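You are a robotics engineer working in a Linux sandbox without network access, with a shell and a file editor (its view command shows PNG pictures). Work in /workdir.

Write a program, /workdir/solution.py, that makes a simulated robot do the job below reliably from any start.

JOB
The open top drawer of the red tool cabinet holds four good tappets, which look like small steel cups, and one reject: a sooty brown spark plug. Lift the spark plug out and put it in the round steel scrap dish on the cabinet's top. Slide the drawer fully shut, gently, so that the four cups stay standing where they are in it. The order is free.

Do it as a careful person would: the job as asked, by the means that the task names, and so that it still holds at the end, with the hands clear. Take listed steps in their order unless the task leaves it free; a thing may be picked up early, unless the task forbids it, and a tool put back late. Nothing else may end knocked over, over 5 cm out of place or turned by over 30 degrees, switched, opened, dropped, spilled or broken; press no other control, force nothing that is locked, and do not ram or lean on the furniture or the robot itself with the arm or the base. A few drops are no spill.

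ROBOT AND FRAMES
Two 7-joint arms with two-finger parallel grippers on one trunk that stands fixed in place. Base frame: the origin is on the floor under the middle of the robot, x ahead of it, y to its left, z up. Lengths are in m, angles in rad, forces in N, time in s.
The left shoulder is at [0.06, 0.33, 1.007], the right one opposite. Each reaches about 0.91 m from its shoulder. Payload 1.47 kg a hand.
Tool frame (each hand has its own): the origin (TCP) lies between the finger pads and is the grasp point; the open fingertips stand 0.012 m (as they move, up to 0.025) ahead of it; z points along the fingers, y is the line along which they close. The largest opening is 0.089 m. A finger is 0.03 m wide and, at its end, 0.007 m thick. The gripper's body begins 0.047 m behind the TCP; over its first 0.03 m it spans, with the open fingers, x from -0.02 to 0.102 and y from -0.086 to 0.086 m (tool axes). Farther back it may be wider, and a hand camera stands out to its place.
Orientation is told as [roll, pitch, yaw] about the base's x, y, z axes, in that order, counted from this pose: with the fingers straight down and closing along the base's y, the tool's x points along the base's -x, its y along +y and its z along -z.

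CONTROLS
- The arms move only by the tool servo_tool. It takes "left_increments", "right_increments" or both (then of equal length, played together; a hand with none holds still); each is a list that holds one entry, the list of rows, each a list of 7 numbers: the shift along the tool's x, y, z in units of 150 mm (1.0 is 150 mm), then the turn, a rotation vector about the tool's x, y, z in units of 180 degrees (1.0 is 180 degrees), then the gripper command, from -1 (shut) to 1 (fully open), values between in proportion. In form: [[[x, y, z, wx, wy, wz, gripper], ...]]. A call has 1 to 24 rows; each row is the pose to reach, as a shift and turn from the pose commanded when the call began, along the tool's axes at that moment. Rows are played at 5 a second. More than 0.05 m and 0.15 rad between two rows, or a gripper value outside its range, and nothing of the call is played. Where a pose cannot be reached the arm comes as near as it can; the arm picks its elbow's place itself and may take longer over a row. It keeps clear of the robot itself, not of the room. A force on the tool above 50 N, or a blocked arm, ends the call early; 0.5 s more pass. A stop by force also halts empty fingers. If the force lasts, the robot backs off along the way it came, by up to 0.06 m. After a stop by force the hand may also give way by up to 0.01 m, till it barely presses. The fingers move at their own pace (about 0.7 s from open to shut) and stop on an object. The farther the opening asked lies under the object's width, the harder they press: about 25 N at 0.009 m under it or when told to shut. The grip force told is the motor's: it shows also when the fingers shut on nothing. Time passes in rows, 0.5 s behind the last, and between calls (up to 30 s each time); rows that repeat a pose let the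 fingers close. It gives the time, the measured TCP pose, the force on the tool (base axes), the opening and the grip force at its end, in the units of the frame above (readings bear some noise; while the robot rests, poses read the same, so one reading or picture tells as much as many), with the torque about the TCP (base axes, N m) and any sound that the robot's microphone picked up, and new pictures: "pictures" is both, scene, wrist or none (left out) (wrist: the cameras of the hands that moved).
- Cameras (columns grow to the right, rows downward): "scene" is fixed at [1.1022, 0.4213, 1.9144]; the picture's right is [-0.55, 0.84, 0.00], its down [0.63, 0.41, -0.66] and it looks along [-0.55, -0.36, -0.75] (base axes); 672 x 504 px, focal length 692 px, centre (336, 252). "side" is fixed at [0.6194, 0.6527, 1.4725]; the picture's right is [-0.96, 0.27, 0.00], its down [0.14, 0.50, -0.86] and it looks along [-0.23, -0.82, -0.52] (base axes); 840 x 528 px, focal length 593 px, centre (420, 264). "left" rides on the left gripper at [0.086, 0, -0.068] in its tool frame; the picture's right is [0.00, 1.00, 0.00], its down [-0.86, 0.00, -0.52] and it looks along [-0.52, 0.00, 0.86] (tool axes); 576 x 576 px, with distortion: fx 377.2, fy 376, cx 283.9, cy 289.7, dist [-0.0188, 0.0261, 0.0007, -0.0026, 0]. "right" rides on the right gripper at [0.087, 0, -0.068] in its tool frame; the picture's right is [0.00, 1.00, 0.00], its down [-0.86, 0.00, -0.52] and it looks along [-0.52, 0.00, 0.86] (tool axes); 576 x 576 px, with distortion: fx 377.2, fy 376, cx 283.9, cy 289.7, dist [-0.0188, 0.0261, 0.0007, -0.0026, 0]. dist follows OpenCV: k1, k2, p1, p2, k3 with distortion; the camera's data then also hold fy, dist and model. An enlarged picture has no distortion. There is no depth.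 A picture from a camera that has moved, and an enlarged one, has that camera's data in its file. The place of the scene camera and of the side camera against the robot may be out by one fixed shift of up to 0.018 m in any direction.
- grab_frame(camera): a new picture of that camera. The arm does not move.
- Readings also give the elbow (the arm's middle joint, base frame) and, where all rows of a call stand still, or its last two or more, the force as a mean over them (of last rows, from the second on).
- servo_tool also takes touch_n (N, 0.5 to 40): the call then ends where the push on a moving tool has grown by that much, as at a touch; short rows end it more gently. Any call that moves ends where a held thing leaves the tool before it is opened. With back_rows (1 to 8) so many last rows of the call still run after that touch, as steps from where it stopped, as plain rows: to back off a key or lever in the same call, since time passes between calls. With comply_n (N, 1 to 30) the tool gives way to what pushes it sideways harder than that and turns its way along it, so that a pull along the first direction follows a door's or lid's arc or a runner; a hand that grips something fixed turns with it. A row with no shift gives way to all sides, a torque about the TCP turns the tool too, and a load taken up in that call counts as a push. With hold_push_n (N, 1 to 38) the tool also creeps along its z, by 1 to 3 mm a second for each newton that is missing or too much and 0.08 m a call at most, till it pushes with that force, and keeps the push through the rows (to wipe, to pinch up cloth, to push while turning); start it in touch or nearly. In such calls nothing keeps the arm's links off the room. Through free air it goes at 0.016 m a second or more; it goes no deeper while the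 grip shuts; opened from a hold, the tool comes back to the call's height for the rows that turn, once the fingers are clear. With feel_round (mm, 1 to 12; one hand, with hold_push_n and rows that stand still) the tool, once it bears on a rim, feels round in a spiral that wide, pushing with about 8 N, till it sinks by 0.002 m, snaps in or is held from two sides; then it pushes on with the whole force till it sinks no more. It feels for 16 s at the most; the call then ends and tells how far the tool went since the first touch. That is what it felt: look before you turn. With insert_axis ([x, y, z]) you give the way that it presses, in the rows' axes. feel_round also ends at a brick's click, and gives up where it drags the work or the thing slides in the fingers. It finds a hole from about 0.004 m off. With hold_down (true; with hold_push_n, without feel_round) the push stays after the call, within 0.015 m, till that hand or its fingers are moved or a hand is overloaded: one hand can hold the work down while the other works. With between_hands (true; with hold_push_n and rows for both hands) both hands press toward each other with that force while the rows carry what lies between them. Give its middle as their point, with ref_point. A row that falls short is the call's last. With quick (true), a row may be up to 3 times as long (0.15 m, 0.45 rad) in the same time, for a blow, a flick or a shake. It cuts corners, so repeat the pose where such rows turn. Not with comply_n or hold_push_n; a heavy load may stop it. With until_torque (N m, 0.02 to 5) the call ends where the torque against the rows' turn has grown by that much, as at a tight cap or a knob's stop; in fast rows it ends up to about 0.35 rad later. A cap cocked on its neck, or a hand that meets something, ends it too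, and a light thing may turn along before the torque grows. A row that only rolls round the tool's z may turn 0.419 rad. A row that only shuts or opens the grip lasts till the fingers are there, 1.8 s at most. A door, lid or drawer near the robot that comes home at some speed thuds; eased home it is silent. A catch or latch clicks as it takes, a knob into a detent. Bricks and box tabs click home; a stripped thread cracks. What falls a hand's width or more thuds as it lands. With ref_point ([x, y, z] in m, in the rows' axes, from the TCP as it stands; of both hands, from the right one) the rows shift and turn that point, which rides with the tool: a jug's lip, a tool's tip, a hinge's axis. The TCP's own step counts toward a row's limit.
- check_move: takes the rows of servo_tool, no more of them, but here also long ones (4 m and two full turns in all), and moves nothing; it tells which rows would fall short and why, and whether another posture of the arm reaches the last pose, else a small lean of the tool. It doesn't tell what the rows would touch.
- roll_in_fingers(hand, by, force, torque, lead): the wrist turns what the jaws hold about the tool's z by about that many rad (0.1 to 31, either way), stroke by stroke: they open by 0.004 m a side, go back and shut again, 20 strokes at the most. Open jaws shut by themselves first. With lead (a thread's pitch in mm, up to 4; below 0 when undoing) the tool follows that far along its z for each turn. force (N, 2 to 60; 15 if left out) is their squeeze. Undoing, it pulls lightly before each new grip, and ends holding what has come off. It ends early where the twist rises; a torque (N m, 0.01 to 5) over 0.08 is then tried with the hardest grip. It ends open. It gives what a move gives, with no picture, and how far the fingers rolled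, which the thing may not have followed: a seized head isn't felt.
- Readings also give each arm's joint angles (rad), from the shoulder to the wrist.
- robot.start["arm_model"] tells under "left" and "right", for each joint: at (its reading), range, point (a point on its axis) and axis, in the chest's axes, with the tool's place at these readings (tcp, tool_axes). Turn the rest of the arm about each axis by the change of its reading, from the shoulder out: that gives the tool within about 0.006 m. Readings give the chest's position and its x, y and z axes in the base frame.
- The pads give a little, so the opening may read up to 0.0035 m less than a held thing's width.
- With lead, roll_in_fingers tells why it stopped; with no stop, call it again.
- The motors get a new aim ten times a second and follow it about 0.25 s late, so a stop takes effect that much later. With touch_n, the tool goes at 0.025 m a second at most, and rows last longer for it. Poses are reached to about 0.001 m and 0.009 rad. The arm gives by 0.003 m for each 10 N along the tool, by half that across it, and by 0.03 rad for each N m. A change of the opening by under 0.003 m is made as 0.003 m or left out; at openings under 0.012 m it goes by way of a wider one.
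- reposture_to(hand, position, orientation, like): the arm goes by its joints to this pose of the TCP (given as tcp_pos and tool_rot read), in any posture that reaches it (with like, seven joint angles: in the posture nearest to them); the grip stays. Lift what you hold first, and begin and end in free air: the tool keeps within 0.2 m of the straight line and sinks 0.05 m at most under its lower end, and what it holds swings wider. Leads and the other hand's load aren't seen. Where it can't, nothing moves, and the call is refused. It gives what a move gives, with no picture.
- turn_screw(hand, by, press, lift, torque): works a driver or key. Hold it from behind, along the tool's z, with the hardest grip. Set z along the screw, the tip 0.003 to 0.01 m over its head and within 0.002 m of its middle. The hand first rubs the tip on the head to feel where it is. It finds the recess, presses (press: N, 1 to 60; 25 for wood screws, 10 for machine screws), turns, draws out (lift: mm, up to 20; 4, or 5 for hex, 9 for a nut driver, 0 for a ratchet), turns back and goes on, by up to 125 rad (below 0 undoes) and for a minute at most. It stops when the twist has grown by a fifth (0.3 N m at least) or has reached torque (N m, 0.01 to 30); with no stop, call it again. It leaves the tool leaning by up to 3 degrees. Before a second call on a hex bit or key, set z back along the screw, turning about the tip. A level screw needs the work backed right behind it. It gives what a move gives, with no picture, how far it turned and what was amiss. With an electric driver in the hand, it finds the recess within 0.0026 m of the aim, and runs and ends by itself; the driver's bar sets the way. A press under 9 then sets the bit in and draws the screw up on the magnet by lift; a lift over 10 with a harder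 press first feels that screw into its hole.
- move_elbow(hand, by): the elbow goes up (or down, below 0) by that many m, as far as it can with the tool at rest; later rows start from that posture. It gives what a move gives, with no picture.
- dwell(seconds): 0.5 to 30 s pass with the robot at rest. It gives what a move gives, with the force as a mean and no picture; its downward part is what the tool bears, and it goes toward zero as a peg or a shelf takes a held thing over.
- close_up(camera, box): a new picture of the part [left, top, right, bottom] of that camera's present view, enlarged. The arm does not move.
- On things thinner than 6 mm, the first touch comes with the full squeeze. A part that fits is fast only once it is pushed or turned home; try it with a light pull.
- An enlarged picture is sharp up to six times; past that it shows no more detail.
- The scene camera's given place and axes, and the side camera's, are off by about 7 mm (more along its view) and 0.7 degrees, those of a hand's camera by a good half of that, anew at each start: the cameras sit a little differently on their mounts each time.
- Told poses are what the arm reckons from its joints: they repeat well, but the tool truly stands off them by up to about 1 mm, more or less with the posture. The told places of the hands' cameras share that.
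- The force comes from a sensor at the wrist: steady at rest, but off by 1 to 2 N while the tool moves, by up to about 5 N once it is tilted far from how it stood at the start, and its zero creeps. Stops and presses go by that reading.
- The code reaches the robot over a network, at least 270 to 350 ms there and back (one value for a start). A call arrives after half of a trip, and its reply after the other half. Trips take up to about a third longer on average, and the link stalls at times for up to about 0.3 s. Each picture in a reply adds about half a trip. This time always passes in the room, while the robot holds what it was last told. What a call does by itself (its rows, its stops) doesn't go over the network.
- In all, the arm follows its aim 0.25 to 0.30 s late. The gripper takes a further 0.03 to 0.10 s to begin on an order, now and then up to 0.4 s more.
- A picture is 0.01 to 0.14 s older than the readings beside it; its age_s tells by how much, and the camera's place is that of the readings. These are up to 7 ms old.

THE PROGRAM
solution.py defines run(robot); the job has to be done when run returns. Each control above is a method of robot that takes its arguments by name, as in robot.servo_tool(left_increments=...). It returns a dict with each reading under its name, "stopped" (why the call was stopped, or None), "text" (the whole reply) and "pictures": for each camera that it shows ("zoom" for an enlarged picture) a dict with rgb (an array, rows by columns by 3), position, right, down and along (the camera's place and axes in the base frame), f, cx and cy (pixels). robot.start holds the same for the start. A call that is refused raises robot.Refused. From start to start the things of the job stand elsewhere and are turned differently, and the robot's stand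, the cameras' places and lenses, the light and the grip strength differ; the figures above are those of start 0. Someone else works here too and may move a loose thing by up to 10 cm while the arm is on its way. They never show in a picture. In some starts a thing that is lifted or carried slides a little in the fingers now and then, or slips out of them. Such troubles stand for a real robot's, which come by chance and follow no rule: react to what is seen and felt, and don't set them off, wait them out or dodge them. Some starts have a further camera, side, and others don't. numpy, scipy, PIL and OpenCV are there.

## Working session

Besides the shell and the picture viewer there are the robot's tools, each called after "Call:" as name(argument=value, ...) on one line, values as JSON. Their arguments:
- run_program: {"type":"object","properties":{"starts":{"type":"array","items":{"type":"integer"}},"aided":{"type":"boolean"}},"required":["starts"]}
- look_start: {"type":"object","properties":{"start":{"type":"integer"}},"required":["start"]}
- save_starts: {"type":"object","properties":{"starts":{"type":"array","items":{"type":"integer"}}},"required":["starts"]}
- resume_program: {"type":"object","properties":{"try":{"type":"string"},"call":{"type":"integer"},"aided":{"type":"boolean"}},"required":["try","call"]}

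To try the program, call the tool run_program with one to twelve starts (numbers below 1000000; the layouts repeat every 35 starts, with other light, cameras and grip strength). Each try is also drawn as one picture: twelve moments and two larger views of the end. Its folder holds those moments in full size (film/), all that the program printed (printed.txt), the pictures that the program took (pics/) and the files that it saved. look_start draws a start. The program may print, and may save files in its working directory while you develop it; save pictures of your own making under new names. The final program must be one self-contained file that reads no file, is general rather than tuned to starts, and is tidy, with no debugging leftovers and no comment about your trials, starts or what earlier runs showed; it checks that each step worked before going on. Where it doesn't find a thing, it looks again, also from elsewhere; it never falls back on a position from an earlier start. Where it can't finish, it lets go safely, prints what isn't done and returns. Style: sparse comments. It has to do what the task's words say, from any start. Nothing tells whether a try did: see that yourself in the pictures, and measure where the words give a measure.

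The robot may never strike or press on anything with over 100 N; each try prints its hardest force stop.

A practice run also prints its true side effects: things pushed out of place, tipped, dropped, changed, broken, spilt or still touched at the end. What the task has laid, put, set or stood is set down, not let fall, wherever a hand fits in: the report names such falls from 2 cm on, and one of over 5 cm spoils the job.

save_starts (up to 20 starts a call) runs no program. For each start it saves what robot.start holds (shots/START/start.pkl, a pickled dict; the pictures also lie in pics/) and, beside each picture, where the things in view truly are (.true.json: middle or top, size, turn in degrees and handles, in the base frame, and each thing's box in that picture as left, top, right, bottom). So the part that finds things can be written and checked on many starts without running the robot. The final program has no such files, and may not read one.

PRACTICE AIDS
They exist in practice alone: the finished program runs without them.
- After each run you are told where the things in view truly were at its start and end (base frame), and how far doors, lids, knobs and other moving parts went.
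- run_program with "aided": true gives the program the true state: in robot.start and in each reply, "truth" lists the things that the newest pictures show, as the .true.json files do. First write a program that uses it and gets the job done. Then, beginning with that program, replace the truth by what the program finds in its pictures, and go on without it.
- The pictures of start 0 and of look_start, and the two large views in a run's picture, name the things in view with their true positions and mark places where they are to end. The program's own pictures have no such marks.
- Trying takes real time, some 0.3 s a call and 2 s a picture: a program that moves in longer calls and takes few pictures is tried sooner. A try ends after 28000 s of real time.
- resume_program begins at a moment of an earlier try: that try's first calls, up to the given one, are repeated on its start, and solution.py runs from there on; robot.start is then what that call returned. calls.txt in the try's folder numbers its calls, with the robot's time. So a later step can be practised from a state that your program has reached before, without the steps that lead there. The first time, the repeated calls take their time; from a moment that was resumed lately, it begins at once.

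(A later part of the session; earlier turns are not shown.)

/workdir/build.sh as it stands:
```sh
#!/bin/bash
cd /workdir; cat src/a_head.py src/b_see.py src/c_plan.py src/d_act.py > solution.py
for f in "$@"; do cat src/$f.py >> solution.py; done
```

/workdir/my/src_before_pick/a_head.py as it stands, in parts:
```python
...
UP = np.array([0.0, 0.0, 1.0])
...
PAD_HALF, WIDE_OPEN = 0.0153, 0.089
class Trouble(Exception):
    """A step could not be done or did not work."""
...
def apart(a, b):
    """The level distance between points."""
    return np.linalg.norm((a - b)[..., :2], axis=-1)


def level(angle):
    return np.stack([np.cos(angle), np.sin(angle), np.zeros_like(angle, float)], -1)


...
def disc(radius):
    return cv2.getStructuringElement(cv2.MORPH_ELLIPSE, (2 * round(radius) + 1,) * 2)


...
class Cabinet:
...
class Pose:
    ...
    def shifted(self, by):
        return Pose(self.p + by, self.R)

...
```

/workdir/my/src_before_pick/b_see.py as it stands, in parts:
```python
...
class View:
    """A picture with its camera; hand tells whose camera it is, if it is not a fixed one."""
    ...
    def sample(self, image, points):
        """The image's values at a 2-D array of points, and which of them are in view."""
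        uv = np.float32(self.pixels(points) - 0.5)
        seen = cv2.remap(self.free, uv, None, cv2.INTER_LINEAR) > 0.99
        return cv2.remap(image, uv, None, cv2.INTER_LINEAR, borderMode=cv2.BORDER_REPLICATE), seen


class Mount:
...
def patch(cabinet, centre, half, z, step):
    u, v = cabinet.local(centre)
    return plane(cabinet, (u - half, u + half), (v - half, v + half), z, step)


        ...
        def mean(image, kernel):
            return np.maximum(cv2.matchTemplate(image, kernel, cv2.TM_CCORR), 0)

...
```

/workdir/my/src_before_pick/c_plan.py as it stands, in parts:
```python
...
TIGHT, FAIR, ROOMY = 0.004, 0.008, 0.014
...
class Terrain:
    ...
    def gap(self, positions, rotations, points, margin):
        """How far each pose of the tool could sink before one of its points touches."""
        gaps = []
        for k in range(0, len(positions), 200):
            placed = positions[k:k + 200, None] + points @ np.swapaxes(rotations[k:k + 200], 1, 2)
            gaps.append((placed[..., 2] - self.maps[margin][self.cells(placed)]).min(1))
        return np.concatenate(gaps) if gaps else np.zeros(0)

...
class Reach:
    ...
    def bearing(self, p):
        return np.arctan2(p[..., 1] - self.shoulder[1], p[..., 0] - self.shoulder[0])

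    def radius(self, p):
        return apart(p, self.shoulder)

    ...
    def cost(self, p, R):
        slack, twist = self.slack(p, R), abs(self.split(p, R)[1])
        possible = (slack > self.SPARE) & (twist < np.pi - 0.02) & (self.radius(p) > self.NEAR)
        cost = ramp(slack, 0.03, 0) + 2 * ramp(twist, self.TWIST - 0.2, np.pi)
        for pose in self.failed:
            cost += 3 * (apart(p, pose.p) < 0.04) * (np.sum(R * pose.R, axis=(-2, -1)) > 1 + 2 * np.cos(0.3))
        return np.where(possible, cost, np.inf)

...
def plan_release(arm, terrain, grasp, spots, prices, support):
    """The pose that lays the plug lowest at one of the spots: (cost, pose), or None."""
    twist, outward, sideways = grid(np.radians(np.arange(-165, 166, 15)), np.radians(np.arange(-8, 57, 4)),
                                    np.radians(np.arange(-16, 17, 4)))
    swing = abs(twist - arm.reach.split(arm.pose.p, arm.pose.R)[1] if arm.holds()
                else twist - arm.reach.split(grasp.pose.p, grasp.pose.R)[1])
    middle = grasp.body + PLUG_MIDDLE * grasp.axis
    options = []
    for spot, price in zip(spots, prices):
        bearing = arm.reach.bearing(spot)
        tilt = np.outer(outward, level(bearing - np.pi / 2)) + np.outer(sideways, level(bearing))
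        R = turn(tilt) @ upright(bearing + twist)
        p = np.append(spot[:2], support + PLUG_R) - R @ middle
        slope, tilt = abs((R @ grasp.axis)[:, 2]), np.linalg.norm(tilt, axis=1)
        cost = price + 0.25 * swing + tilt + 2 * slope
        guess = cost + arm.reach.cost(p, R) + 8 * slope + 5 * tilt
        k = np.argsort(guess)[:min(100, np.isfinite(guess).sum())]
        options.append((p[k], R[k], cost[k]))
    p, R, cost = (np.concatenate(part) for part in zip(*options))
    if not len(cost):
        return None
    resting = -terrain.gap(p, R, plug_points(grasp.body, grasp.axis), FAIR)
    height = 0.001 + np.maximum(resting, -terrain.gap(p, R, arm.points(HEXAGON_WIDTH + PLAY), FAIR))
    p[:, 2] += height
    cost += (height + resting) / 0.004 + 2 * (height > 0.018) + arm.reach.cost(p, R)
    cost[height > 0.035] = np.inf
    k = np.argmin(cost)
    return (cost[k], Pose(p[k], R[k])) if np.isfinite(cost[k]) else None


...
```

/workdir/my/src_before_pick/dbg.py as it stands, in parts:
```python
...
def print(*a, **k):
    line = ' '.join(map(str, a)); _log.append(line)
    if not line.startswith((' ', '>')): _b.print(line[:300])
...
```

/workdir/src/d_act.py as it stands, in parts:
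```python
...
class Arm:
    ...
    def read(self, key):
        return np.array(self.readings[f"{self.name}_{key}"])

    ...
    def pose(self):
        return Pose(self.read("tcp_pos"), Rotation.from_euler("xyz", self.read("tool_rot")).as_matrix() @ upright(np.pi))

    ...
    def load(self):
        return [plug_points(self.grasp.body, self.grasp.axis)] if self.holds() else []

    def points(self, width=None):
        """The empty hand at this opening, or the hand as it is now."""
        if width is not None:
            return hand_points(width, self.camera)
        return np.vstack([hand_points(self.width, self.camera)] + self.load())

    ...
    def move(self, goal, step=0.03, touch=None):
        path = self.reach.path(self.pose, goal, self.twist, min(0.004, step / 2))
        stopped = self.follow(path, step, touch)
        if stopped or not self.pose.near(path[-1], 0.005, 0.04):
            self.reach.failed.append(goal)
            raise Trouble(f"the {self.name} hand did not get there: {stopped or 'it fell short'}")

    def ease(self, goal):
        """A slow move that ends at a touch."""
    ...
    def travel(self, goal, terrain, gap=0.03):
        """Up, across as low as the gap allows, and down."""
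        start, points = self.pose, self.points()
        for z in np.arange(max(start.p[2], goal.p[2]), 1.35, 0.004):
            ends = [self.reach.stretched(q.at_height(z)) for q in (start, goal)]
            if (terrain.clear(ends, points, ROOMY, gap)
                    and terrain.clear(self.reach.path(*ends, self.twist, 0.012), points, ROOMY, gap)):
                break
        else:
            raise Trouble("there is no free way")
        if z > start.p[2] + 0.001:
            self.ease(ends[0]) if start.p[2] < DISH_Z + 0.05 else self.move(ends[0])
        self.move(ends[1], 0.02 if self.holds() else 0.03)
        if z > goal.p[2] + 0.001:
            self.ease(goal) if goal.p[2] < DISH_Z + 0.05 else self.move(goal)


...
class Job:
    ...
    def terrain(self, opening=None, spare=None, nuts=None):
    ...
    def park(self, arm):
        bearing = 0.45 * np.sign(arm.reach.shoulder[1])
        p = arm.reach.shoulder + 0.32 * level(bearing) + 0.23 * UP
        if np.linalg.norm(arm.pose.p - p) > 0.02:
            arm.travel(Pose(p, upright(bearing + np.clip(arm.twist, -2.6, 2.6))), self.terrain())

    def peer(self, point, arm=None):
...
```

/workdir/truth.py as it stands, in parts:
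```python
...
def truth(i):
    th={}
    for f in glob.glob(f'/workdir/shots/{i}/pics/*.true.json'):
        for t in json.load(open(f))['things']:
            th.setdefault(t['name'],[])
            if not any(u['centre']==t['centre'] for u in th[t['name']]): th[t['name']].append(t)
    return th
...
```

```bash
cd /workdir && python3 - <<'E'
p='src/d_act.py'; s=open(p).read()
s=s.replace('''        else:
            raise Trouble("there is no free way")
''','''        else:
            self.reach.failed.append(goal)
            raise Trouble("there is no free way")
''')
s=s.replace('''        p = arm.reach.shoulder + 0.32 * level(bearing) + 0.23 * UP
        if np.linalg.norm''','''        p = arm.reach.shoulder + 0.32 * level(bearing) + 0.23 * UP
        if arm.reach.radius(arm.pose.p) > 0.85:  # too far out to rise straight up
            arm.move(arm.pose.shifted(-0.06 * level(arm.reach.bearing(arm.pose.p))))
        if np.linalg.norm''')
open(p,'w').write(s)
p='src/c_plan.py'; s=open(p).read()
s=s.replace('''    cost[height > 0.035] = np.inf
''','''    cost[(height > 0.035) | (terrain.gap(p + 0.1 * UP, R, arm.points(WIDE_OPEN), ROOMY) < 0)] = np.inf
''')
open(p,'w').write(s)
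E
time python3 tdish.py | tail -n +6; ./build.sh dbg
```

```text
(0, -0.37, -0.2, ['top'], np.float64(0.24), 1.08)
(0, -0.34, -0.2, ['top'], np.float64(0.24), 1.07)
(0, -0.3, -0.2, ['top'], np.float64(0.24), 1.04)
(9, -0.37, -0.2, ['top'], np.float64(0.257), 1.15)
(9, -0.37, 0, ['top'], np.float64(0.257), 1.0)
(9, -0.34, -0.2, ['top'], np.float64(0.257), 1.13)
(9, -0.34, 0, ['top'], np.float64(0.257), 0.98)
(9, -0.3, -0.2, ['top'], np.float64(0.257), 1.09)
(9, -0.3, 0, ['top'], np.float64(0.257), 0.96)
(9, -0.09, -0.2, ['top'], np.float64(0.257), 0.92)
(2, -0.37, 0.12, ['ok'], np.float64(0.009), 0.6)
(2, -0.37, 0.24, ['ok'], np.float64(0.007), 0.54)
(32, -0.37, 0.12, ['top'], np.float64(0.332), 0.91)
(32, -0.37, 0.24, ['top'], np.float64(0.333), 1.0)
(32, -0.34, 0.24, ['top'], np.float64(0.333), 0.99)
(32, -0.3, 0.24, ['top'], np.float64(0.333), 0.96)
real	1m5.306s
user	2m3.094s
sys	0m0.594s
```

Call:
run_program(starts=[1008,2021,3333,10007,25013,77777,123456,250019,480031,654321,777001,999983])

```text
start 1008: the program ran to its end; ended at 139 s after 71 calls; force stops 0; side effects: none; picture: runs/016_start1008/film.png
truly, at the start (base frame, m): sooty spark plug middle [0.587, 0.05, 0.848], turned -135.0 degrees; steel parts dish middle [0.681, -0.221, 0.981], turned 102.0 degrees; top tool cabinet drawer middle [0.633, 0.145, 0.863], slid to 0.22 (shut 0.0, open 0.375)
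truly, at the end (base frame, m): sooty spark plug middle [0.675, -0.224, 0.984], turned -107.0 degrees; steel parts dish middle [0.681, -0.221, 0.981], turned 102.0 degrees; top tool cabinet drawer middle [0.789, -0.011, 0.863], slid to -0.0 (shut 0.0, open 0.375)
truly, parts that move: top tool cabinet drawer slides from 0 (shut) to 375 (open) mm: 220 at the start, -0 to 220 on the way, -0 at the end; second tool cabinet drawer slides from 0 (shut) to 375 (open) mm: 0 at the start, 0 to 0 on the way, 0 at the end; third tool cabinet drawer slides from 0 (shut) to 375 (open) mm: 0 at the start, 0 to 0 on the way, 0 at the end; fourth tool cabinet drawer slides from 0 (shut) to 375 (open) mm: 0 at the start, 0 to 0 on the way, 0 at the end
search_plug pick deliver let_go search_plug slide | grasps 2

start 2021: the program ran to its end; ended at 133 s after 71 calls; force stops 0; side effects: none; picture: runs/016_start2021/film.png
truly, at the start (base frame, m): sooty spark plug middle [0.551, 0.085, 0.848], turned -135.0 degrees; steel parts dish middle [0.721, -0.106, 0.981], turned -111.0 degrees; top tool cabinet drawer middle [0.598, 0.18, 0.863], slid to 0.22 (shut 0.0, open 0.375); bucket tappet middle [0.452, 0.043, 0.85], turned -135.0 degrees; rusty washer middle [0.7, -0.1, 0.975], turned 9.0 degrees; rusty nut middle [0.713, -0.127, 0.978], turned -111.0 degrees; rusty nut middle [0.728, -0.085, 0.978], turned -31.0 degrees; rusty washer middle [0.742, -0.113, 0.975], turned -71.0 degrees
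truly, at the end (base frame, m): sooty spark plug middle [0.711, -0.099, 0.987], turned -158.0 degrees; steel parts dish middle [0.721, -0.106, 0.981], turned -111.0 degrees; top tool cabinet drawer middle [0.753, 0.024, 0.863], slid to -0.0 (shut 0.0, open 0.375)
truly, parts that move: top tool cabinet drawer slides from 0 (shut) to 375 (open) mm: 220 at the start, -0 to 220 on the way, -0 at the end; second tool cabinet drawer slides from 0 (shut) to 375 (open) mm: 0 at the start, 0 to 0 on the way, 0 at the end; third tool cabinet drawer slides from 0 (shut) to 375 (open) mm: 0 at the start, 0 to 0 on the way, 0 at the end; fourth tool cabinet drawer slides from 0 (shut) to 375 (open) mm: 0 at the start, 0 to 0 on the way, 0 at the end
search_plug pick deliver let_go search_plug slide | grasps 2

start 3333: the program ran to its end; ended at 131 s after 71 calls; force stops 0; side effects: none; picture: runs/016_start3333/film.png
truly, at the start (base frame, m): sooty spark plug middle [0.587, 0.05, 0.848], turned -135.0 degrees; steel parts dish middle [0.822, -0.3, 0.981], turned -154.0 degrees; top tool cabinet drawer middle [0.633, 0.145, 0.863], slid to 0.22 (shut 0.0, open 0.375); bucket tappet middle [0.487, 0.008, 0.85], turned -135.0 degrees
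truly, at the end (base frame, m): sooty spark plug middle [0.807, -0.288, 0.987], turned -170.0 degrees; steel parts dish middle [0.822, -0.3, 0.981], turned -154.0 degrees; top tool cabinet drawer middle [0.789, -0.011, 0.863], slid to -0.0 (shut 0.0, open 0.375)
truly, parts that move: top tool cabinet drawer slides from 0 (shut) to 375 (open) mm: 220 at the start, -0 to 220 on the way, -0 at the end; second tool cabinet drawer slides from 0 (shut) to 375 (open) mm: 0 at the start, 0 to 0 on the way, 0 at the end; third tool cabinet drawer slides from 0 (shut) to 375 (open) mm: 0 at the start, 0 to 0 on the way, 0 at the end; fourth tool cabinet drawer slides from 0 (shut) to 375 (open) mm: 0 at the start, 0 to 0 on the way, 0 at the end
search_plug pick deliver let_go search_plug slide | grasps 2

start 10007: the program ran to its end; ended at 128 s after 67 calls; force stops 0; side effects: none; picture: runs/016_start10007/film.png
truly, at the start (base frame, m): sooty spark plug middle [0.657, 0.021, 0.848], turned -45.0 degrees; steel parts dish middle [0.814, 0.09, 0.981], turned -112.0 degrees; top tool cabinet drawer middle [0.562, 0.068, 0.863], slid to 0.22 (shut 0.0, open 0.375)
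truly, at the end (base frame, m): sooty spark plug middle [0.796, 0.097, 0.986], turned -27.0 degrees; steel parts dish middle [0.814, 0.09, 0.981], turned -112.0 degrees; top tool cabinet drawer middle [0.718, 0.223, 0.863], slid to -0.0 (shut 0.0, open 0.375); safety goggles middle [0.663, 0.395, 0.997], turned -35.0 degrees
truly, parts that move: top tool cabinet drawer slides from 0 (shut) to 375 (open) mm: 220 at the start, -0 to 220 on the way, -0 at the end; second tool cabinet drawer slides from 0 (shut) to 375 (open) mm: 0 at the start, 0 to 0 on the way, 0 at the end
search_plug pick deliver let_go search_plug slide | grasps 2

start 25013: the program ran to its end; ended at 147 s after 76 calls; force stops 0; side effects: none; picture: runs/016_start25013/film.png
truly, at the start (base frame, m): sooty spark plug middle [0.622, 0.085, 0.848], turned -135.0 degrees; steel parts dish middle [0.775, 0.017, 0.981], turned 58.0 degrees; top tool cabinet drawer middle [0.669, 0.18, 0.863], slid to 0.22 (shut 0.0, open 0.375)
truly, at the end (base frame, m): sooty spark plug middle [0.766, 0.037, 0.984], turned 144.0 degrees; steel parts dish middle [0.775, 0.017, 0.981], turned 58.0 degrees; top tool cabinet drawer middle [0.824, 0.025, 0.863], slid to -0.0 (shut 0.0, open 0.375)
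truly, parts that move: top tool cabinet drawer slides from 0 (shut) to 375 (open) mm: 220 at the start, -0 to 220 on the way, -0 at the end; second tool cabinet drawer slides from 0 (shut) to 375 (open) mm: 0 at the start, 0 to 0 on the way, 0 at the end; third tool cabinet drawer slides from 0 (shut) to 375 (open) mm: 0 at the start, 0 to 0 on the way, 0 at the end; fourth tool cabinet drawer slides from 0 (shut) to 375 (open) mm: 0 at the start, 0 to 0 on the way, 0 at the end
search_plug pick deliver let_go search_plug slide | grasps 3

start 77777: the program ran to its end; ended at 140 s after 72 calls; force stops 0; side effects: none; picture: runs/016_start77777/film.png
truly, at the start (base frame, m): sooty spark plug middle [0.622, 0.014, 0.848], turned -135.0 degrees; steel parts dish middle [0.657, -0.213, 0.981], turned -33.0 degrees; top tool cabinet drawer middle [0.669, 0.109, 0.863], slid to 0.22 (shut 0.0, open 0.375); rusty nut middle [0.638, -0.202, 0.978], turned 47.0 degrees; rusty washer middle [0.647, -0.232, 0.975], turned 87.0 degrees; rusty washer middle [0.668, -0.194, 0.975], turned 7.0 degrees; rusty nut middle [0.675, -0.225, 0.978], turned -33.0 degrees
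truly, at the end (base frame, m): sooty spark plug middle [0.655, -0.199, 0.986], turned 147.0 degrees; steel parts dish middle [0.657, -0.213, 0.981], turned -33.0 degrees; top tool cabinet drawer middle [0.824, -0.046, 0.863], slid to -0.0 (shut 0.0, open 0.375)
truly, parts that move: top tool cabinet drawer slides from 0 (shut) to 375 (open) mm: 220 at the start, -0 to 220 on the way, -0 at the end; second tool cabinet drawer slides from 0 (shut) to 375 (open) mm: 0 at the start, 0 to 0 on the way, 0 at the end; third tool cabinet drawer slides from 0 (shut) to 375 (open) mm: 0 at the start, 0 to 0 on the way, 0 at the end; fourth tool cabinet drawer slides from 0 (shut) to 375 (open) mm: 0 at the start, 0 to 0 on the way, 0 at the end
search_plug pick deliver let_go search_plug slide | grasps 2

start 123456: the program ran to its end; ended at 138 s after 71 calls; force stops 0; side effects: none; picture: runs/016_start123456/film.png
truly, at the start (base frame, m): sooty spark plug middle [0.587, 0.05, 0.848], turned -135.0 degrees; steel parts dish middle [0.618, -0.201, 0.981], turned -95.0 degrees; top tool cabinet drawer middle [0.633, 0.145, 0.863], slid to 0.22 (shut 0.0, open 0.375); rusty washer middle [0.596, -0.201, 0.975], turned 25.0 degrees; rusty nut middle [0.619, -0.179, 0.978], turned -15.0 degrees
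truly, at the end (base frame, m): sooty spark plug middle [0.608, -0.191, 0.984], turned -121.0 degrees; steel parts dish middle [0.618, -0.201, 0.981], turned -95.0 degrees; top tool cabinet drawer middle [0.789, -0.011, 0.863], slid to -0.0 (shut 0.0, open 0.375); rusty nut middle [0.616, -0.223, 0.978], turned -95.0 degrees
truly, parts that move: top tool cabinet drawer slides from 0 (shut) to 375 (open) mm: 220 at the start, -0 to 220 on the way, -0 at the end; second tool cabinet drawer slides from 0 (shut) to 375 (open) mm: 0 at the start, 0 to 0 on the way, 0 at the end; third tool cabinet drawer slides from 0 (shut) to 375 (open) mm: 0 at the start, 0 to 0 on the way, 0 at the end
search_plug pick deliver let_go search_plug slide | grasps 3

start 250019: the program ran to its end; ended at 140 s after 71 calls; force stops 0; side effects: none; picture: runs/016_start250019/film.png
truly, at the start (base frame, m): sooty spark plug middle [0.587, 0.05, 0.848], turned -135.0 degrees; steel parts dish middle [0.769, -0.229, 0.981], turned 51.0 degrees; top tool cabinet drawer middle [0.633, 0.145, 0.863], slid to 0.22 (shut 0.0, open 0.375)
truly, at the end (base frame, m): sooty spark plug middle [0.758, -0.224, 0.987], turned 4.0 degrees; steel parts dish middle [0.769, -0.229, 0.981], turned 51.0 degrees; top tool cabinet drawer middle [0.789, -0.011, 0.863], slid to -0.0 (shut 0.0, open 0.375)
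truly, parts that move: top tool cabinet drawer slides from 0 (shut) to 375 (open) mm: 220 at the start, -0 to 220 on the way, -0 at the end; second tool cabinet drawer slides from 0 (shut) to 375 (open) mm: 0 at the start, 0 to 0 on the way, 0 at the end; third tool cabinet drawer slides from 0 (shut) to 375 (open) mm: 0 at the start, 0 to 0 on the way, 0 at the end; fourth tool cabinet drawer slides from 0 (shut) to 375 (open) mm: 0 at the start, 0 to 0 on the way, 0 at the end
search_plug pick deliver let_go search_plug slide | grasps 2

start 480031: the program ran to its end; ended at 122 s after 65 calls; force stops 0; side effects: none; picture: runs/016_start480031/film.png
truly, at the start (base frame, m): sooty spark plug middle [0.379, 0.5, 0.848], turned -90.0 degrees; steel parts dish middle [0.545, 0.406, 0.981], turned -51.0 degrees; top tool cabinet drawer middle [0.346, 0.6, 0.863], slid to 0.22 (shut 0.0, open 0.375); rusty washer middle [0.529, 0.391, 0.975], turned 69.0 degrees; rusty nut middle [0.53, 0.422, 0.978], turned 29.0 degrees; rusty nut middle [0.559, 0.389, 0.978], turned -51.0 degrees; rusty washer middle [0.562, 0.42, 0.975], turned -11.0 degrees; bucket tappet middle [0.339, 0.4, 0.85], turned -90.0 degrees
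truly, at the end (base frame, m): sooty spark plug middle [0.55, 0.411, 0.986], turned -169.0 degrees; steel parts dish middle [0.545, 0.406, 0.981], turned -51.0 degrees; top tool cabinet drawer middle [0.566, 0.6, 0.863], slid to -0.0 (shut 0.0, open 0.375); rusty nut middle [0.525, 0.422, 0.978], turned 27.0 degrees; rusty washer middle [0.529, 0.391, 0.975], turned 69.0 degrees; rusty washer middle [0.562, 0.42, 0.975], turned -11.0 degrees; rusty nut middle [0.559, 0.389, 0.978], turned -51.0 degrees; bucket tappet middle [0.56, 0.4, 0.85], turned -90.0 degrees
truly, parts that move: top tool cabinet drawer slides from 0 (shut) to 375 (open) mm: 220 at the start, -0 to 220 on the way, -0 at the end; second tool cabinet drawer slides from 0 (shut) to 375 (open) mm: 0 at the start, 0 to 0 on the way, 0 at the end; third tool cabinet drawer slides from 0 (shut) to 375 (open) mm: 0 at the start, 0 to 0 on the way, 0 at the end; fourth tool cabinet drawer slides from 0 (shut) to 375 (open) mm: 0 at the start, 0 to 0 on the way, 0 at the end
search_plug pick deliver let_go search_plug slide | grasps 2

start 654321: the program ran to its end; ended at 135 s after 73 calls; force stops 0; side effects: none; picture: runs/016_start654321/film.png
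truly, at the start (base frame, m): sooty spark plug middle [0.587, 0.05, 0.848], turned -135.0 degrees; steel parts dish middle [0.669, -0.226, 0.981], turned -136.0 degrees; top tool cabinet drawer middle [0.633, 0.145, 0.863], slid to 0.22 (shut 0.0, open 0.375)
truly, at the end (base frame, m): sooty spark plug middle [0.666, -0.214, 0.986], turned -166.0 degrees; steel parts dish middle [0.669, -0.226, 0.981], turned -136.0 degrees; top tool cabinet drawer middle [0.789, -0.011, 0.863], slid to -0.0 (shut 0.0, open 0.375)
truly, parts that move: top tool cabinet drawer slides from 0 (shut) to 375 (open) mm: 220 at the start, -0 to 220 on the way, -0 at the end; second tool cabinet drawer slides from 0 (shut) to 375 (open) mm: 0 at the start, 0 to 0 on the way, 0 at the end; third tool cabinet drawer slides from 0 (shut) to 375 (open) mm: 0 at the start, 0 to 0 on the way, 0 at the end; fourth tool cabinet drawer slides from 0 (shut) to 375 (open) mm: 0 at the start, 0 to 0 on the way, 0 at the end
search_plug pick deliver let_go search_plug slide | grasps 2

start 777001: the program ran to its end; ended at 141 s after 74 calls; force stops 0; side effects: none; picture: runs/016_start777001/film.png
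truly, at the start (base frame, m): sooty spark plug middle [0.551, 0.085, 0.848], turned -135.0 degrees; steel parts dish middle [0.708, -0.228, 0.981], turned 72.0 degrees; top tool cabinet drawer middle [0.598, 0.18, 0.863], slid to 0.22 (shut 0.0, open 0.375); bucket tappet middle [0.452, 0.043, 0.85], turned -135.0 degrees
truly, at the end (base frame, m): sooty spark plug middle [0.694, -0.225, 0.986], turned -110.0 degrees; steel parts dish middle [0.708, -0.228, 0.981], turned 72.0 degrees; top tool cabinet drawer middle [0.753, 0.025, 0.863], slid to -0.0 (shut 0.0, open 0.375)
truly, parts that move: top tool cabinet drawer slides from 0 (shut) to 375 (open) mm: 220 at the start, -0 to 220 on the way, -0 at the end; second tool cabinet drawer slides from 0 (shut) to 375 (open) mm: 0 at the start, 0 to 0 on the way, 0 at the end
search_plug pick deliver let_go search_plug slide | grasps 2

start 999983: the program ran to its end; ended at 137 s after 72 calls; force stops 0; side effects: none; picture: runs/016_start999983/film.png
truly, at the start (base frame, m): sooty spark plug middle [0.587, 0.05, 0.848], turned -135.0 degrees; steel parts dish middle [0.675, -0.057, 0.981], turned 130.0 degrees; top tool cabinet drawer middle [0.633, 0.145, 0.863], slid to 0.22 (shut 0.0, open 0.375)
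truly, at the end (base frame, m): sooty spark plug middle [0.666, -0.047, 0.993], turned -109.0 degrees; steel parts dish middle [0.675, -0.057, 0.981], turned 130.0 degrees; top tool cabinet drawer middle [0.789, -0.011, 0.863], slid to -0.0 (shut 0.0, open 0.375)
truly, parts that move: top tool cabinet drawer slides from 0 (shut) to 375 (open) mm: 220 at the start, -0 to 220 on the way, -0 at the end; second tool cabinet drawer slides from 0 (shut) to 375 (open) mm: 0 at the start, 0 to 0 on the way, 0 at the end; third tool cabinet drawer slides from 0 (shut) to 375 (open) mm: 0 at the start, 0 to 0 on the way, 0 at the end; fourth tool cabinet drawer slides from 0 (shut) to 375 (open) mm: 0 at the start, 0 to 0 on the way, 0 at the end
search_plug pick deliver let_go search_plug slide | grasps 2
```

```bash
cd /workdir && for d in runs/016_*; do echo "== $d"; grep -E 'plug (drawer|top|dish)|release' $d/log.txt | cut -c1-80 | tr '\n' '|' | sed 's/  */ /g' | cut -c1-420; echo; grep -E '^   servo' $d/log.txt | awk '{for(i=1;i<=NF;i++) if($i ~ /^w0\.0[012]/ && $i!="w0.0000") printf "%s%s ", substr($i,5), $(i+1)}'; echo; done
```

```text
== runs/016_start10007
 plug drawer [0.6569 0.0194 0.8475] hd -131.7 sc 0.69| plug drawer [0.6579 0.0204 0.8475] hd -134.7 sc 0.88| plug drawer [0.66 0.0225 0.8475] hd -134.7 sc 0.75| release cost 6.8 tilt 28 tw -1.56 fall 0.0158 off [0. 0.]| release cost 4.4 tilt 24 tw -1.83 fall 0.0095 off [-0.018 0.012]| plug dish [0.7971 0.098 0.9865] hd -118.2 sc 0.83|

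236g25 236g25 236g25 236g25 236g25 236g24 
== runs/016_start1008
 plug drawer [0.5787 0.0547 0.8475] hd 132.6 sc 0.76| plug drawer [0.5851 0.0481 0.8475] hd 137.2 sc 0.85| plug drawer [0.5878 0.048 0.8475] hd 135.7 sc 0.76| release cost 4.2 tilt 0 tw 1.81 fall 0.0089 off [0. 0.]| release cost 1.4 tilt 0 tw 2.60 fall 0.0029 off [0. 0.]| plug dish [ 0.6751 -0.2244 0.9865] hd 164.1 sc 0.80|

241g27 235g27 235g27 235g27 235g26 235g26 
== runs/016_start123456
 plug drawer [0.5845 0.0451 0.8475] hd 134.8 sc 0.79| plug drawer [0.5854 0.0497 0.8475] hd 134.8 sc 0.88| plug drawer [0.5889 0.0476 0.8475] hd 134.8 sc 0.73| release cost 4.3 tilt 0 tw 1.81 fall 0.0087 off [0. 0.]| release cost 2.0 tilt 6 tw 2.34 fall 0.0039 off [-0.006 0. ]| plug dish [ 0.6087 -0.192 0.9865] hd 150.1 sc 0.82|

236g22 232g22 232g22 232g22 232g22 232g22 
== runs/016_start2021
 plug drawer [0.5515 0.0862 0.8475] hd 133.8 sc 0.77| plug drawer [0.5523 0.0845 0.8475] hd 135.3 sc 0.88| plug drawer [0.5544 0.0824 0.8475] hd 135.3 sc 0.81| release cost 5.2 tilt 12 tw 1.55 fall 0.0120 off [0. 0.]| release cost 2.7 tilt 8 tw 1.55 fall 0.0051 off [-0.012 0. ]| plug dish [ 0.7108 -0.1013 0.9865] hd 108.3 sc 0.84|

238g28 238g28 238g28 238g28 238g28 238g28 
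== runs/016_start250019
 plug drawer [0.5877 0.0495 0.8475] hd 135.2 sc 0.76| plug drawer [0.5894 0.0507 0.8475] hd 135.1 sc 0.73| plug drawer [0.5904 0.0474 0.8475] hd 136.6 sc 0.71| release cost 5.2 tilt 16 tw 1.57 fall 0.0111 off [0. 0.]| release cost 3.2 tilt 14 tw 1.56 fall 0.0063 off [-0.012 0. ]| plug dish [ 0.759 -0.2264 0.9865] hd 97.6 sc 0.84|

236g28 236g28 232g28 232g27 232g28 208g29 
== runs/016_start25013
 plug drawer [0.619 0.0848 0.8475] hd 133.9 sc 0.77| plug drawer [0.6219 0.0868 0.8475] hd 135.1 sc 0.88| plug drawer [0.6253 0.0831 0.8475] hd 133.6 sc 0.79| release cost 6.3 tilt 24 tw 1.56 fall 0.0132 off [0. 0.]| release cost 4.1 tilt 25 tw 1.30 fall 0.0082 off [-0.012 0.012]| plug dish [0.7664 0.0361 0.9865] hd 52.8 sc 0.78|

241g22 241g22 241g22 241g22 241g22 241g22 
== runs/016_start3333
 plug drawer [0.5842 0.0495 0.8475] hd 133.5 sc 0.80| plug drawer [0.5868 0.0485 0.8475] hd 135.1 sc 0.88| plug drawer [0.5889 0.0464 0.8475] hd 135.1 sc 0.68| release cost 6.0 tilt 24 tw 1.57 fall 0.0138 off [0. 0.]| release cost 4.1 tilt 22 tw 1.57 fall 0.0088 off [-0.018 0.006]| plug dish [ 0.8068 -0.2905 0.9865] hd 96.3 sc 0.86|

235g28 235g28 235g28 235g28 235g28 235g28 
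== runs/016_start480031
 plug drawer [0.3841 0.5015 0.8475] hd 179.5 sc 0.83| plug drawer [0.3815 0.5006 0.8475] hd 179.5 sc 0.88| plug drawer [0.3825 0.5006 0.8475] hd 179.5 sc 0.77| release cost 4.2 tilt 0 tw 2.60 fall 0.0089 off [0. 0.]| release cost 1.5 tilt 0 tw 1.54 fall 0.0030 off [0. 0.]| plug dish [0.5511 0.4091 0.9865] hd 101.4 sc 0.80|

235g28 235g28 235g28 235g28 235g28 235g28 
== runs/016_start654321
 plug drawer [0.5868 0.0555 0.8475] hd 135.3 sc 0.74| plug drawer [0.5873 0.0512 0.8475] hd 135.3 sc 0.85| plug drawer [0.5881 0.049 0.8475] hd 135.3 sc 0.78| release cost 4.2 tilt 0 tw 1.81 fall 0.0089 off [0. 0.]| release cost 2.3 tilt 8 tw 1.54 fall 0.0051 off [-0.006 0.006]| plug dish [ 0.6678 -0.2143 0.9865] hd 106.9 sc 0.80|

235g28 235g28 235g28 235g28 235g28 235g28 
== runs/016_start777001
 plug drawer [0.5565 0.0827 0.8475] hd 134.9 sc 0.78| plug drawer [0.5513 0.085 0.8475] hd 135.0 sc 0.88| plug drawer [0.5541 0.0836 0.8475] hd 135.0 sc 0.78| release cost 4.3 tilt 4 tw 1.55 fall 0.0090 off [0. 0.]| release cost 2.0 tilt 0 tw 2.61 fall 0.0029 off [-0.012 0. ]| plug dish [ 0.695 -0.2255 0.9865] hd 160.6 sc 0.81|

238g28 238g28 207g28 207g28 207g28 207g28 207g28 
== runs/016_start77777
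 plug drawer [0.6223 0.0158 0.8475] hd 133.7 sc 0.68| plug drawer [0.6213 0.0141 0.8475] hd 133.6 sc 0.78| plug drawer [0.623 0.0129 0.8475] hd 135.1 sc 0.76| release cost 4.2 tilt 0 tw 1.81 fall 0.0089 off [0. 0.]| release cost 2.0 tilt 0 tw 0.77 fall 0.0029 off [0. 0.012]| plug dish [ 0.6523 -0.2002 0.9865] hd 58.4 sc 0.81|

240g22 240g22 240g22 240g22 240g22 240g22 
== runs/016_start999983
 plug drawer [0.5845 0.0495 0.8475] hd 135.2 sc 0.72| plug drawer [0.5895 0.0508 0.8475] hd 136.6 sc 0.88| plug drawer [0.5902 0.0486 0.8475] hd 136.6 sc 0.76| release cost 4.5 tilt 8 tw 1.56 fall 0.0090 off [0. 0.]| release cost 1.9 tilt 4 tw 2.35 fall 0.0029 off [-0.006 0.006]| plug dish [ 0.6725 -0.0475 0.9865] hd 162.0 sc 0.81|

239g25 239g25 236g25 236g25 236g25 207g25 
```

View /workdir/runs/016_start999983/film.png

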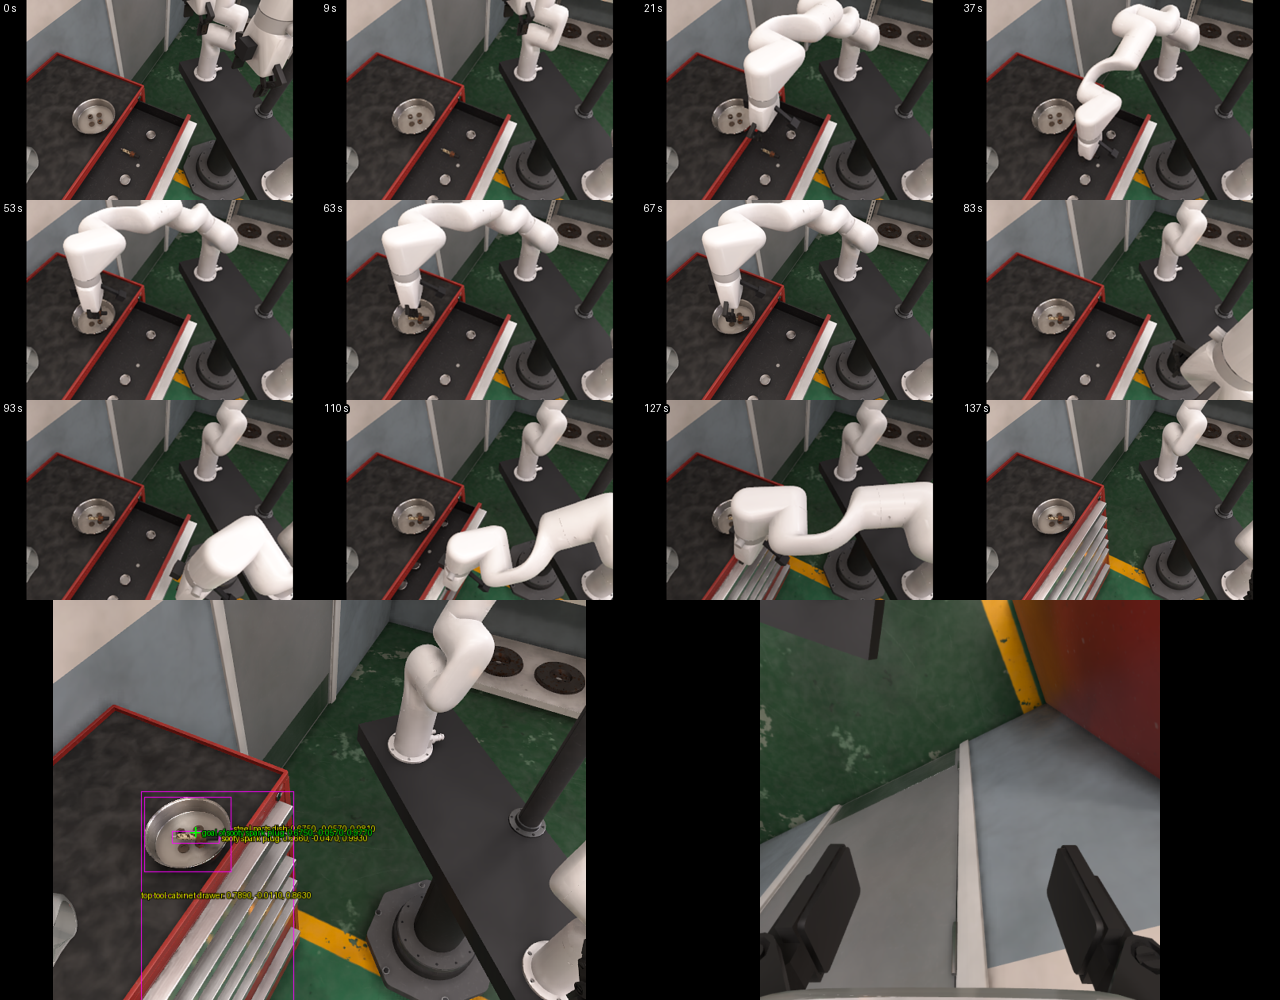

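```bash
cd /workdir && ls runs/016_start999983/pics/*right.png runs/016_start250019/pics/*right.png; sed -n '/> deliver/,/> search/p' runs/016_start999983/log.txt | cut -c1-200; python3 -c "
import cv2,numpy as np,glob
rows=[]
for d in ('999983','250019'):
    f=sorted(glob.glob(f'runs/016_start{d}/pics/*right.png'))[3:6]
    rows.append(np.hstack([cv2.imread(x) for x in f]))
cv2.imwrite('my/v.png',np.vstack(rows))"
```

```text
runs/016_start250019/pics/000_right.png
runs/016_start250019/pics/002_right.png
runs/016_start250019/pics/015_right.png
runs/016_start250019/pics/023_right.png
runs/016_start250019/pics/036_right.png
runs/016_start250019/pics/050_right.png
runs/016_start999983/pics/000_right.png
runs/016_start999983/pics/002_right.png
runs/016_start999983/pics/015_right.png
runs/016_start999983/pics/023_right.png
runs/016_start999983/pics/035_right.png
runs/016_start999983/pics/050_right.png
> deliver right
  release cost 4.5 tilt 8 tw 1.56 fall 0.0090 off [0. 0.]
   servo r n15 t46.0 p[0.5852, 0.0546, 1.0432] F[0.6, 0.0, -0.3] w0.0239 g25 q7 -1.72  
   servo r n9 t49.0 p[0.6849, -0.0776, 1.0441] F[0.3, 0.0, -0.3] w0.0236 g25 q7 -1.61  
   frame right t None
  cab 0.6971 0.0786 2.3587 open 0.2201 cups [[0.097, -0.003], [0.097, -0.085], [0.099, 0.195], [0.102, -0.159]] mount [[-0.0003, 0.004, -0.005], [0.0026, 0.0007, -0.005]]
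  dish True [ 0.6769 -0.0537  1.002 ]
  release cost 1.9 tilt 4 tw 2.35 fall 0.0029 off [-0.006  0.006]
> let_go right
   servo r n7 t52.9 p[0.6632, -0.0453, 1.0438] F[0.3, -0.1, -0.3] w0.0236 g25 q7 -2.32  
   servo r n1 t54.3 p[0.663, -0.0458, 1.0392] F[0.4, 0.2, -0.8] w0.0236 g25 q7 -2.32  
   servo r n13 t58.1 p[0.6632, -0.0453, 1.009] F[0.1, -0.1, 0.7] w0.0207 g25 q7 -2.33 stopped in row 13 (right hand): the force on the tool changed by as much as was asked; the commanded pose now lies
   servo r n4 t60.0 p[0.6633, -0.046, 1.009] F[0.2, 0.3, 0.1] w0.0315 g0 q7 -2.33  
   servo r n5 t63.2 p[0.6632, -0.046, 1.0612] F[0.4, 0.0, 0.0] w0.0315 g0 q7 -2.33  
   servo r n4 t65.6 p[0.6629, -0.0456, 1.0612] F[0.0, 0.1, -0.2] w0.0887 g0 q7 -2.33  
> search_plug
```

View /workdir/my/v.png

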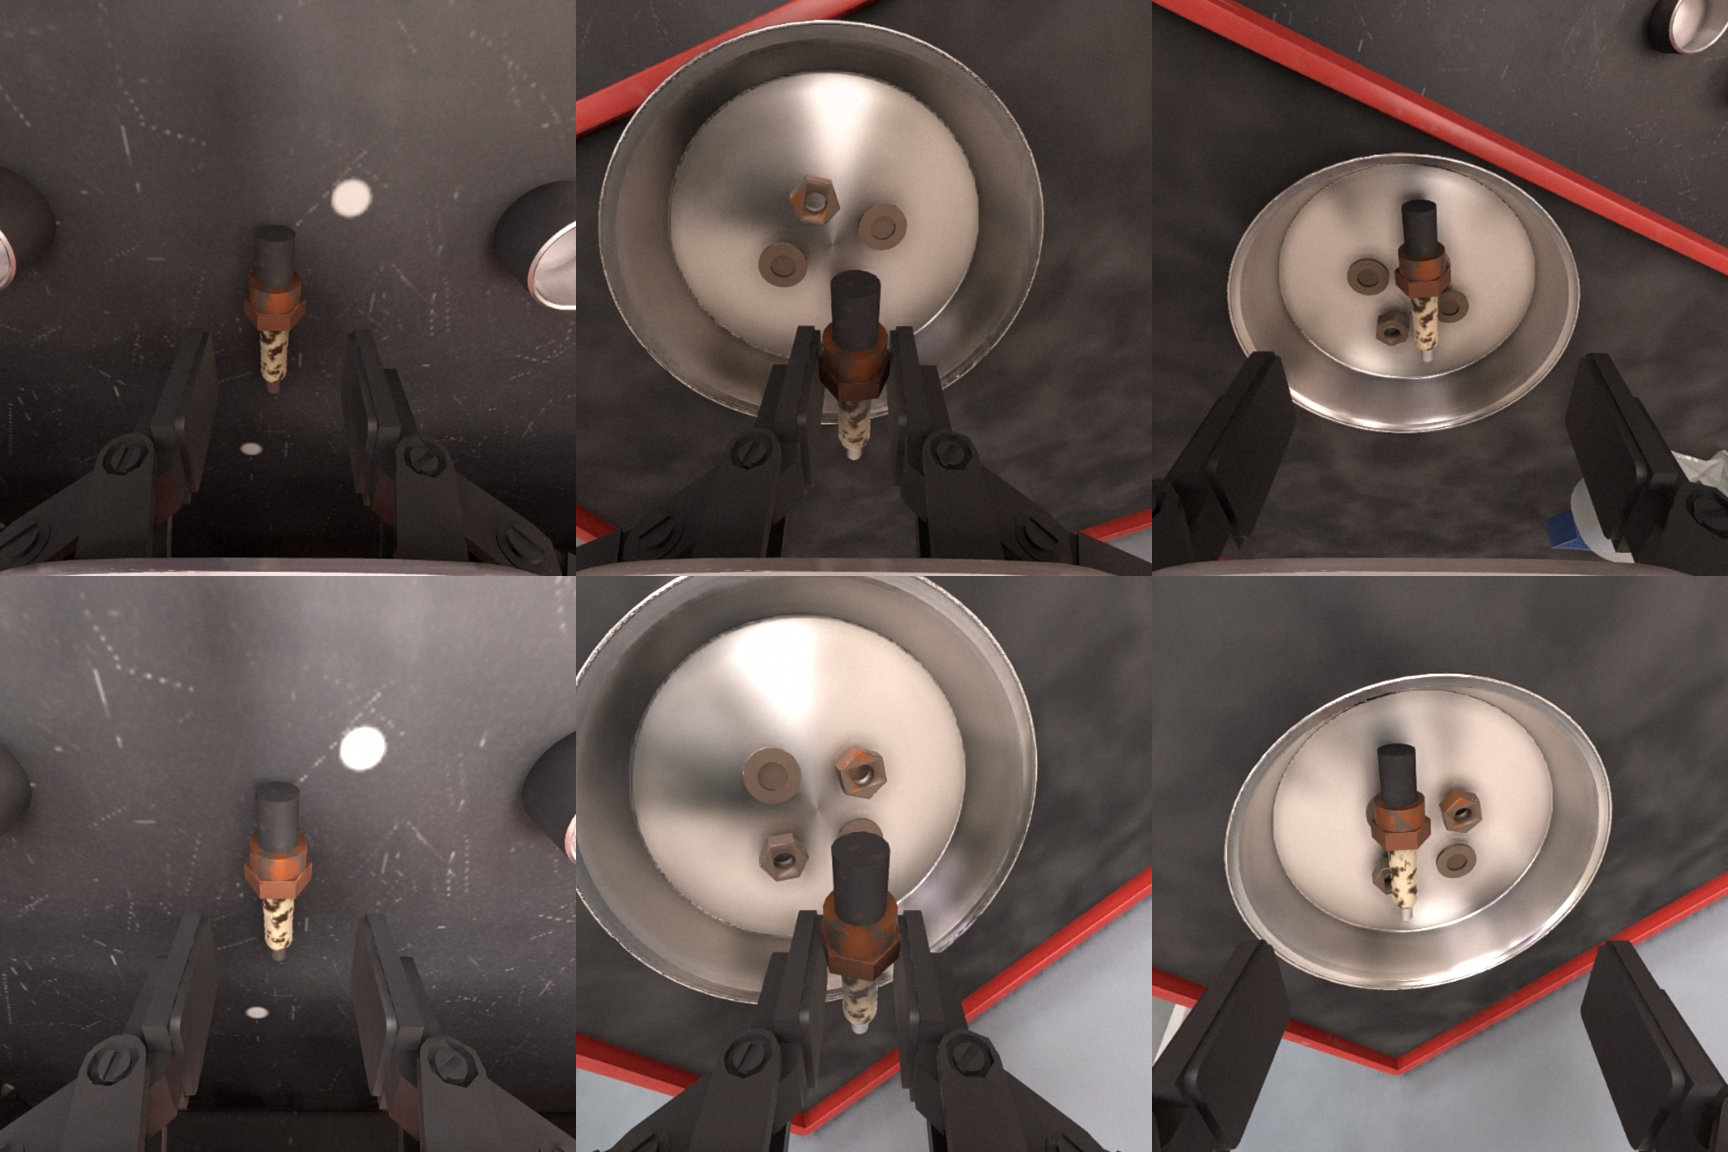

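```bash
cd /workdir && ls runs/*/nuts.pkl | wc -l && cat truth.py && cat > tnuts.py <<'E'
import glob,pickle,re,numpy as np,cv2,solution as S
from truth import truth
from scipy import ndimage
rows=[];tiles=[]
for f in sorted(glob.glob('runs/*/nuts.pkl')):
    i=int(re.search(r'start(\d+)',f)[1])%35; th=truth(i)
    try: cam,pos,free,cab,dish=pickle.load(open(f,'rb'))
    except Exception as e: continue
    v=S.View(cam,'x'); v.position=pos; v.free=np.float32(free); cab=S.Cabinet(**{k:cab[k] for k in ('x','y','yaw','opening')})
    d=th['steel parts dish'][0]; yaw=np.radians(d['yaw'])
    pts=S.patch(cab,dish,S.DISH_R,S.DISH_FLOOR_Z+.004,.001)
    col,seen=v.sample(v.log,pts); grey=col.mean(-1)
    bh=cv2.morphologyEx(grey,cv2.MORPH_BLACKHAT,S.disc(5))
    rg=col[...,0]-col[...,2]
    floor=seen&(S.apart(pts,dish)<.054)
    for kind,ang in (('n',0),('w',np.radians(80+0)),('w',np.radians(-80)),('n',np.pi)): pass
    rows.append((f,i,pts,col,seen,dish,yaw))
pickle.dump(rows,open('my/nutrows.pkl','wb'))
th=truth(20); c=np.array(th['steel parts dish'][0]['centre']); y=th['steel parts dish'][0]['yaw']
for n in ('rusty nut','rusty washer'):
    for t in th[n]:
        d=np.array(t['centre'])-c; print(n,np.hypot(*d[:2]),np.degrees(np.arctan2(d[1],d[0]))-y)
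E
python3 tnuts.py
```

```text
57
import pickle,json,glob,numpy as np
def truth(i):
    th={}
    for f in glob.glob(f'/workdir/shots/{i}/pics/*.true.json'):
        for t in json.load(open(f))['things']:
            th.setdefault(t['name'],[])
            if not any(u['centre']==t['centre'] for u in th[t['name']]): th[t['name']].append(t)
    return th
def frame(th):
    d=th['top tool cabinet drawer'][0]
    a=np.array(d['axis']);a/=np.linalg.norm(a)
    b=np.array([-a[1],a[0],0])
    return np.array(d['handles'][0]),a,b
if __name__=='__main__':
  for i in range(35):
    s=pickle.load(open(f'shots/{i}/start.pkl','rb'))
    th=truth(i); h,a,b=frame(th)
    loc=lambda t:np.round([(np.array(t['centre'])-h)@a,(np.array(t['centre'])-h)@b],3).tolist()
    print(i,len(s['pictures']),'h',h[:2],'ax',round(np.degrees(np.arctan2(a[1],a[0]))),th['top tool cabinet drawer'][0]['now'],'plug',th['sooty spark plug'][0]['centre'][:2],loc(th['sooty spark plug'][0]),th['sooty spark plug'][0]['yaw'],'dish',th['steel parts dish'][0]['centre'][:2],loc(th['steel parts dish'][0]),[loc(t) for t in th.get('bucket tappet',[])],[ (n,loc(th[n][0])) for n in th if n not in('sooty spark plug','steel parts dish','top tool cabinet drawer','bucket tappet','rusty nut','rusty washer')])
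rusty nut 0.022203603311174533 183.23483398157475
rusty nut 0.022360679774997918 0.6951535312339665
rusty washer 0.02236067977499789 90.69515353123396
rusty washer 0.02209072203437454 -84.1944289077348
```

```bash
cd /workdir && cat > tnuts2.py <<'E'
import pickle,numpy as np,cv2,solution as S
rows=pickle.load(open('my/nutrows.pkl','rb'))
tiles=[];F={'n':[],'w':[]}
for f,i,pts,col,seen,dish,yaw in rows:
    grey=col.mean(-1)
    bh=cv2.morphologyEx(grey,cv2.MORPH_BLACKHAT,S.disc(5))
    bh2=cv2.morphologyEx(col[...,2].copy(),cv2.MORPH_BLACKHAT,S.disc(3))
    gr=cv2.morphologyEx(grey,cv2.MORPH_GRADIENT,S.disc(2))
    rb=col[...,0]-col[...,2]
    hue=cv2.morphologyEx(rb,cv2.MORPH_TOPHAT,S.disc(5))
    for kind,a in (('n',0),('w',91),('n',183),('w',-84)):
        c=dish+.0222*S.level(yaw+np.radians(a)); m=S.apart(pts,c)<.011
        if seen[m].mean()<.95: continue
        F[kind].append((bh[m].max(),bh2[m].max(),hue[m].max(),np.sort(bh[m])[-15:].mean()))
        cell=np.unravel_index(np.argmin(S.apart(pts,c)),m.shape)
        if bh[m].max()<.75 and kind=='n' or bh[m].max()>.5 and kind=='w':
            t=np.uint8(np.clip(np.exp(col[cell[0]-18:cell[0]+18,cell[1]-18:cell[1]+18])-10,0,255))[...,::-1]; t=cv2.resize(t,(144,144),interpolation=cv2.INTER_CUBIC)
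            cv2.putText(t,'%s %.2f %.2f'%(kind,bh[m].max(),hue[m].max()),(2,12),0,.45,(0,255,0)); tiles.append(t)
np.set_printoptions(precision=2,suppress=True,linewidth=200)
for k in F: print(k,len(F[k]),'\n',np.percentile(F[k],[0,5,25,50,75,95,100],axis=0).T)
while len(tiles)%8: tiles.append(tiles[0]*0)
cv2.imwrite('my/v.png',np.vstack([np.hstack(tiles[k:k+8]) for k in range(0,len(tiles),8)]))
E
python3 tnuts2.py
```

```text
n 80 
 [[0.55 0.63 0.89 1.08 1.24 1.61 1.83]
 [0.45 0.55 0.77 0.94 1.12 1.53 1.74]
 [0.18 0.2  0.25 0.6  0.76 0.85 0.9 ]
 [0.49 0.52 0.76 0.9  1.04 1.29 1.34]]
w 88 
 [[0.23 0.28 0.36 0.45 0.53 0.88 1.1 ]
 [0.17 0.26 0.33 0.42 0.51 0.86 1.16]
 [0.06 0.06 0.08 0.1  0.13 0.21 0.26]
 [0.18 0.21 0.26 0.32 0.38 0.62 0.86]]
```

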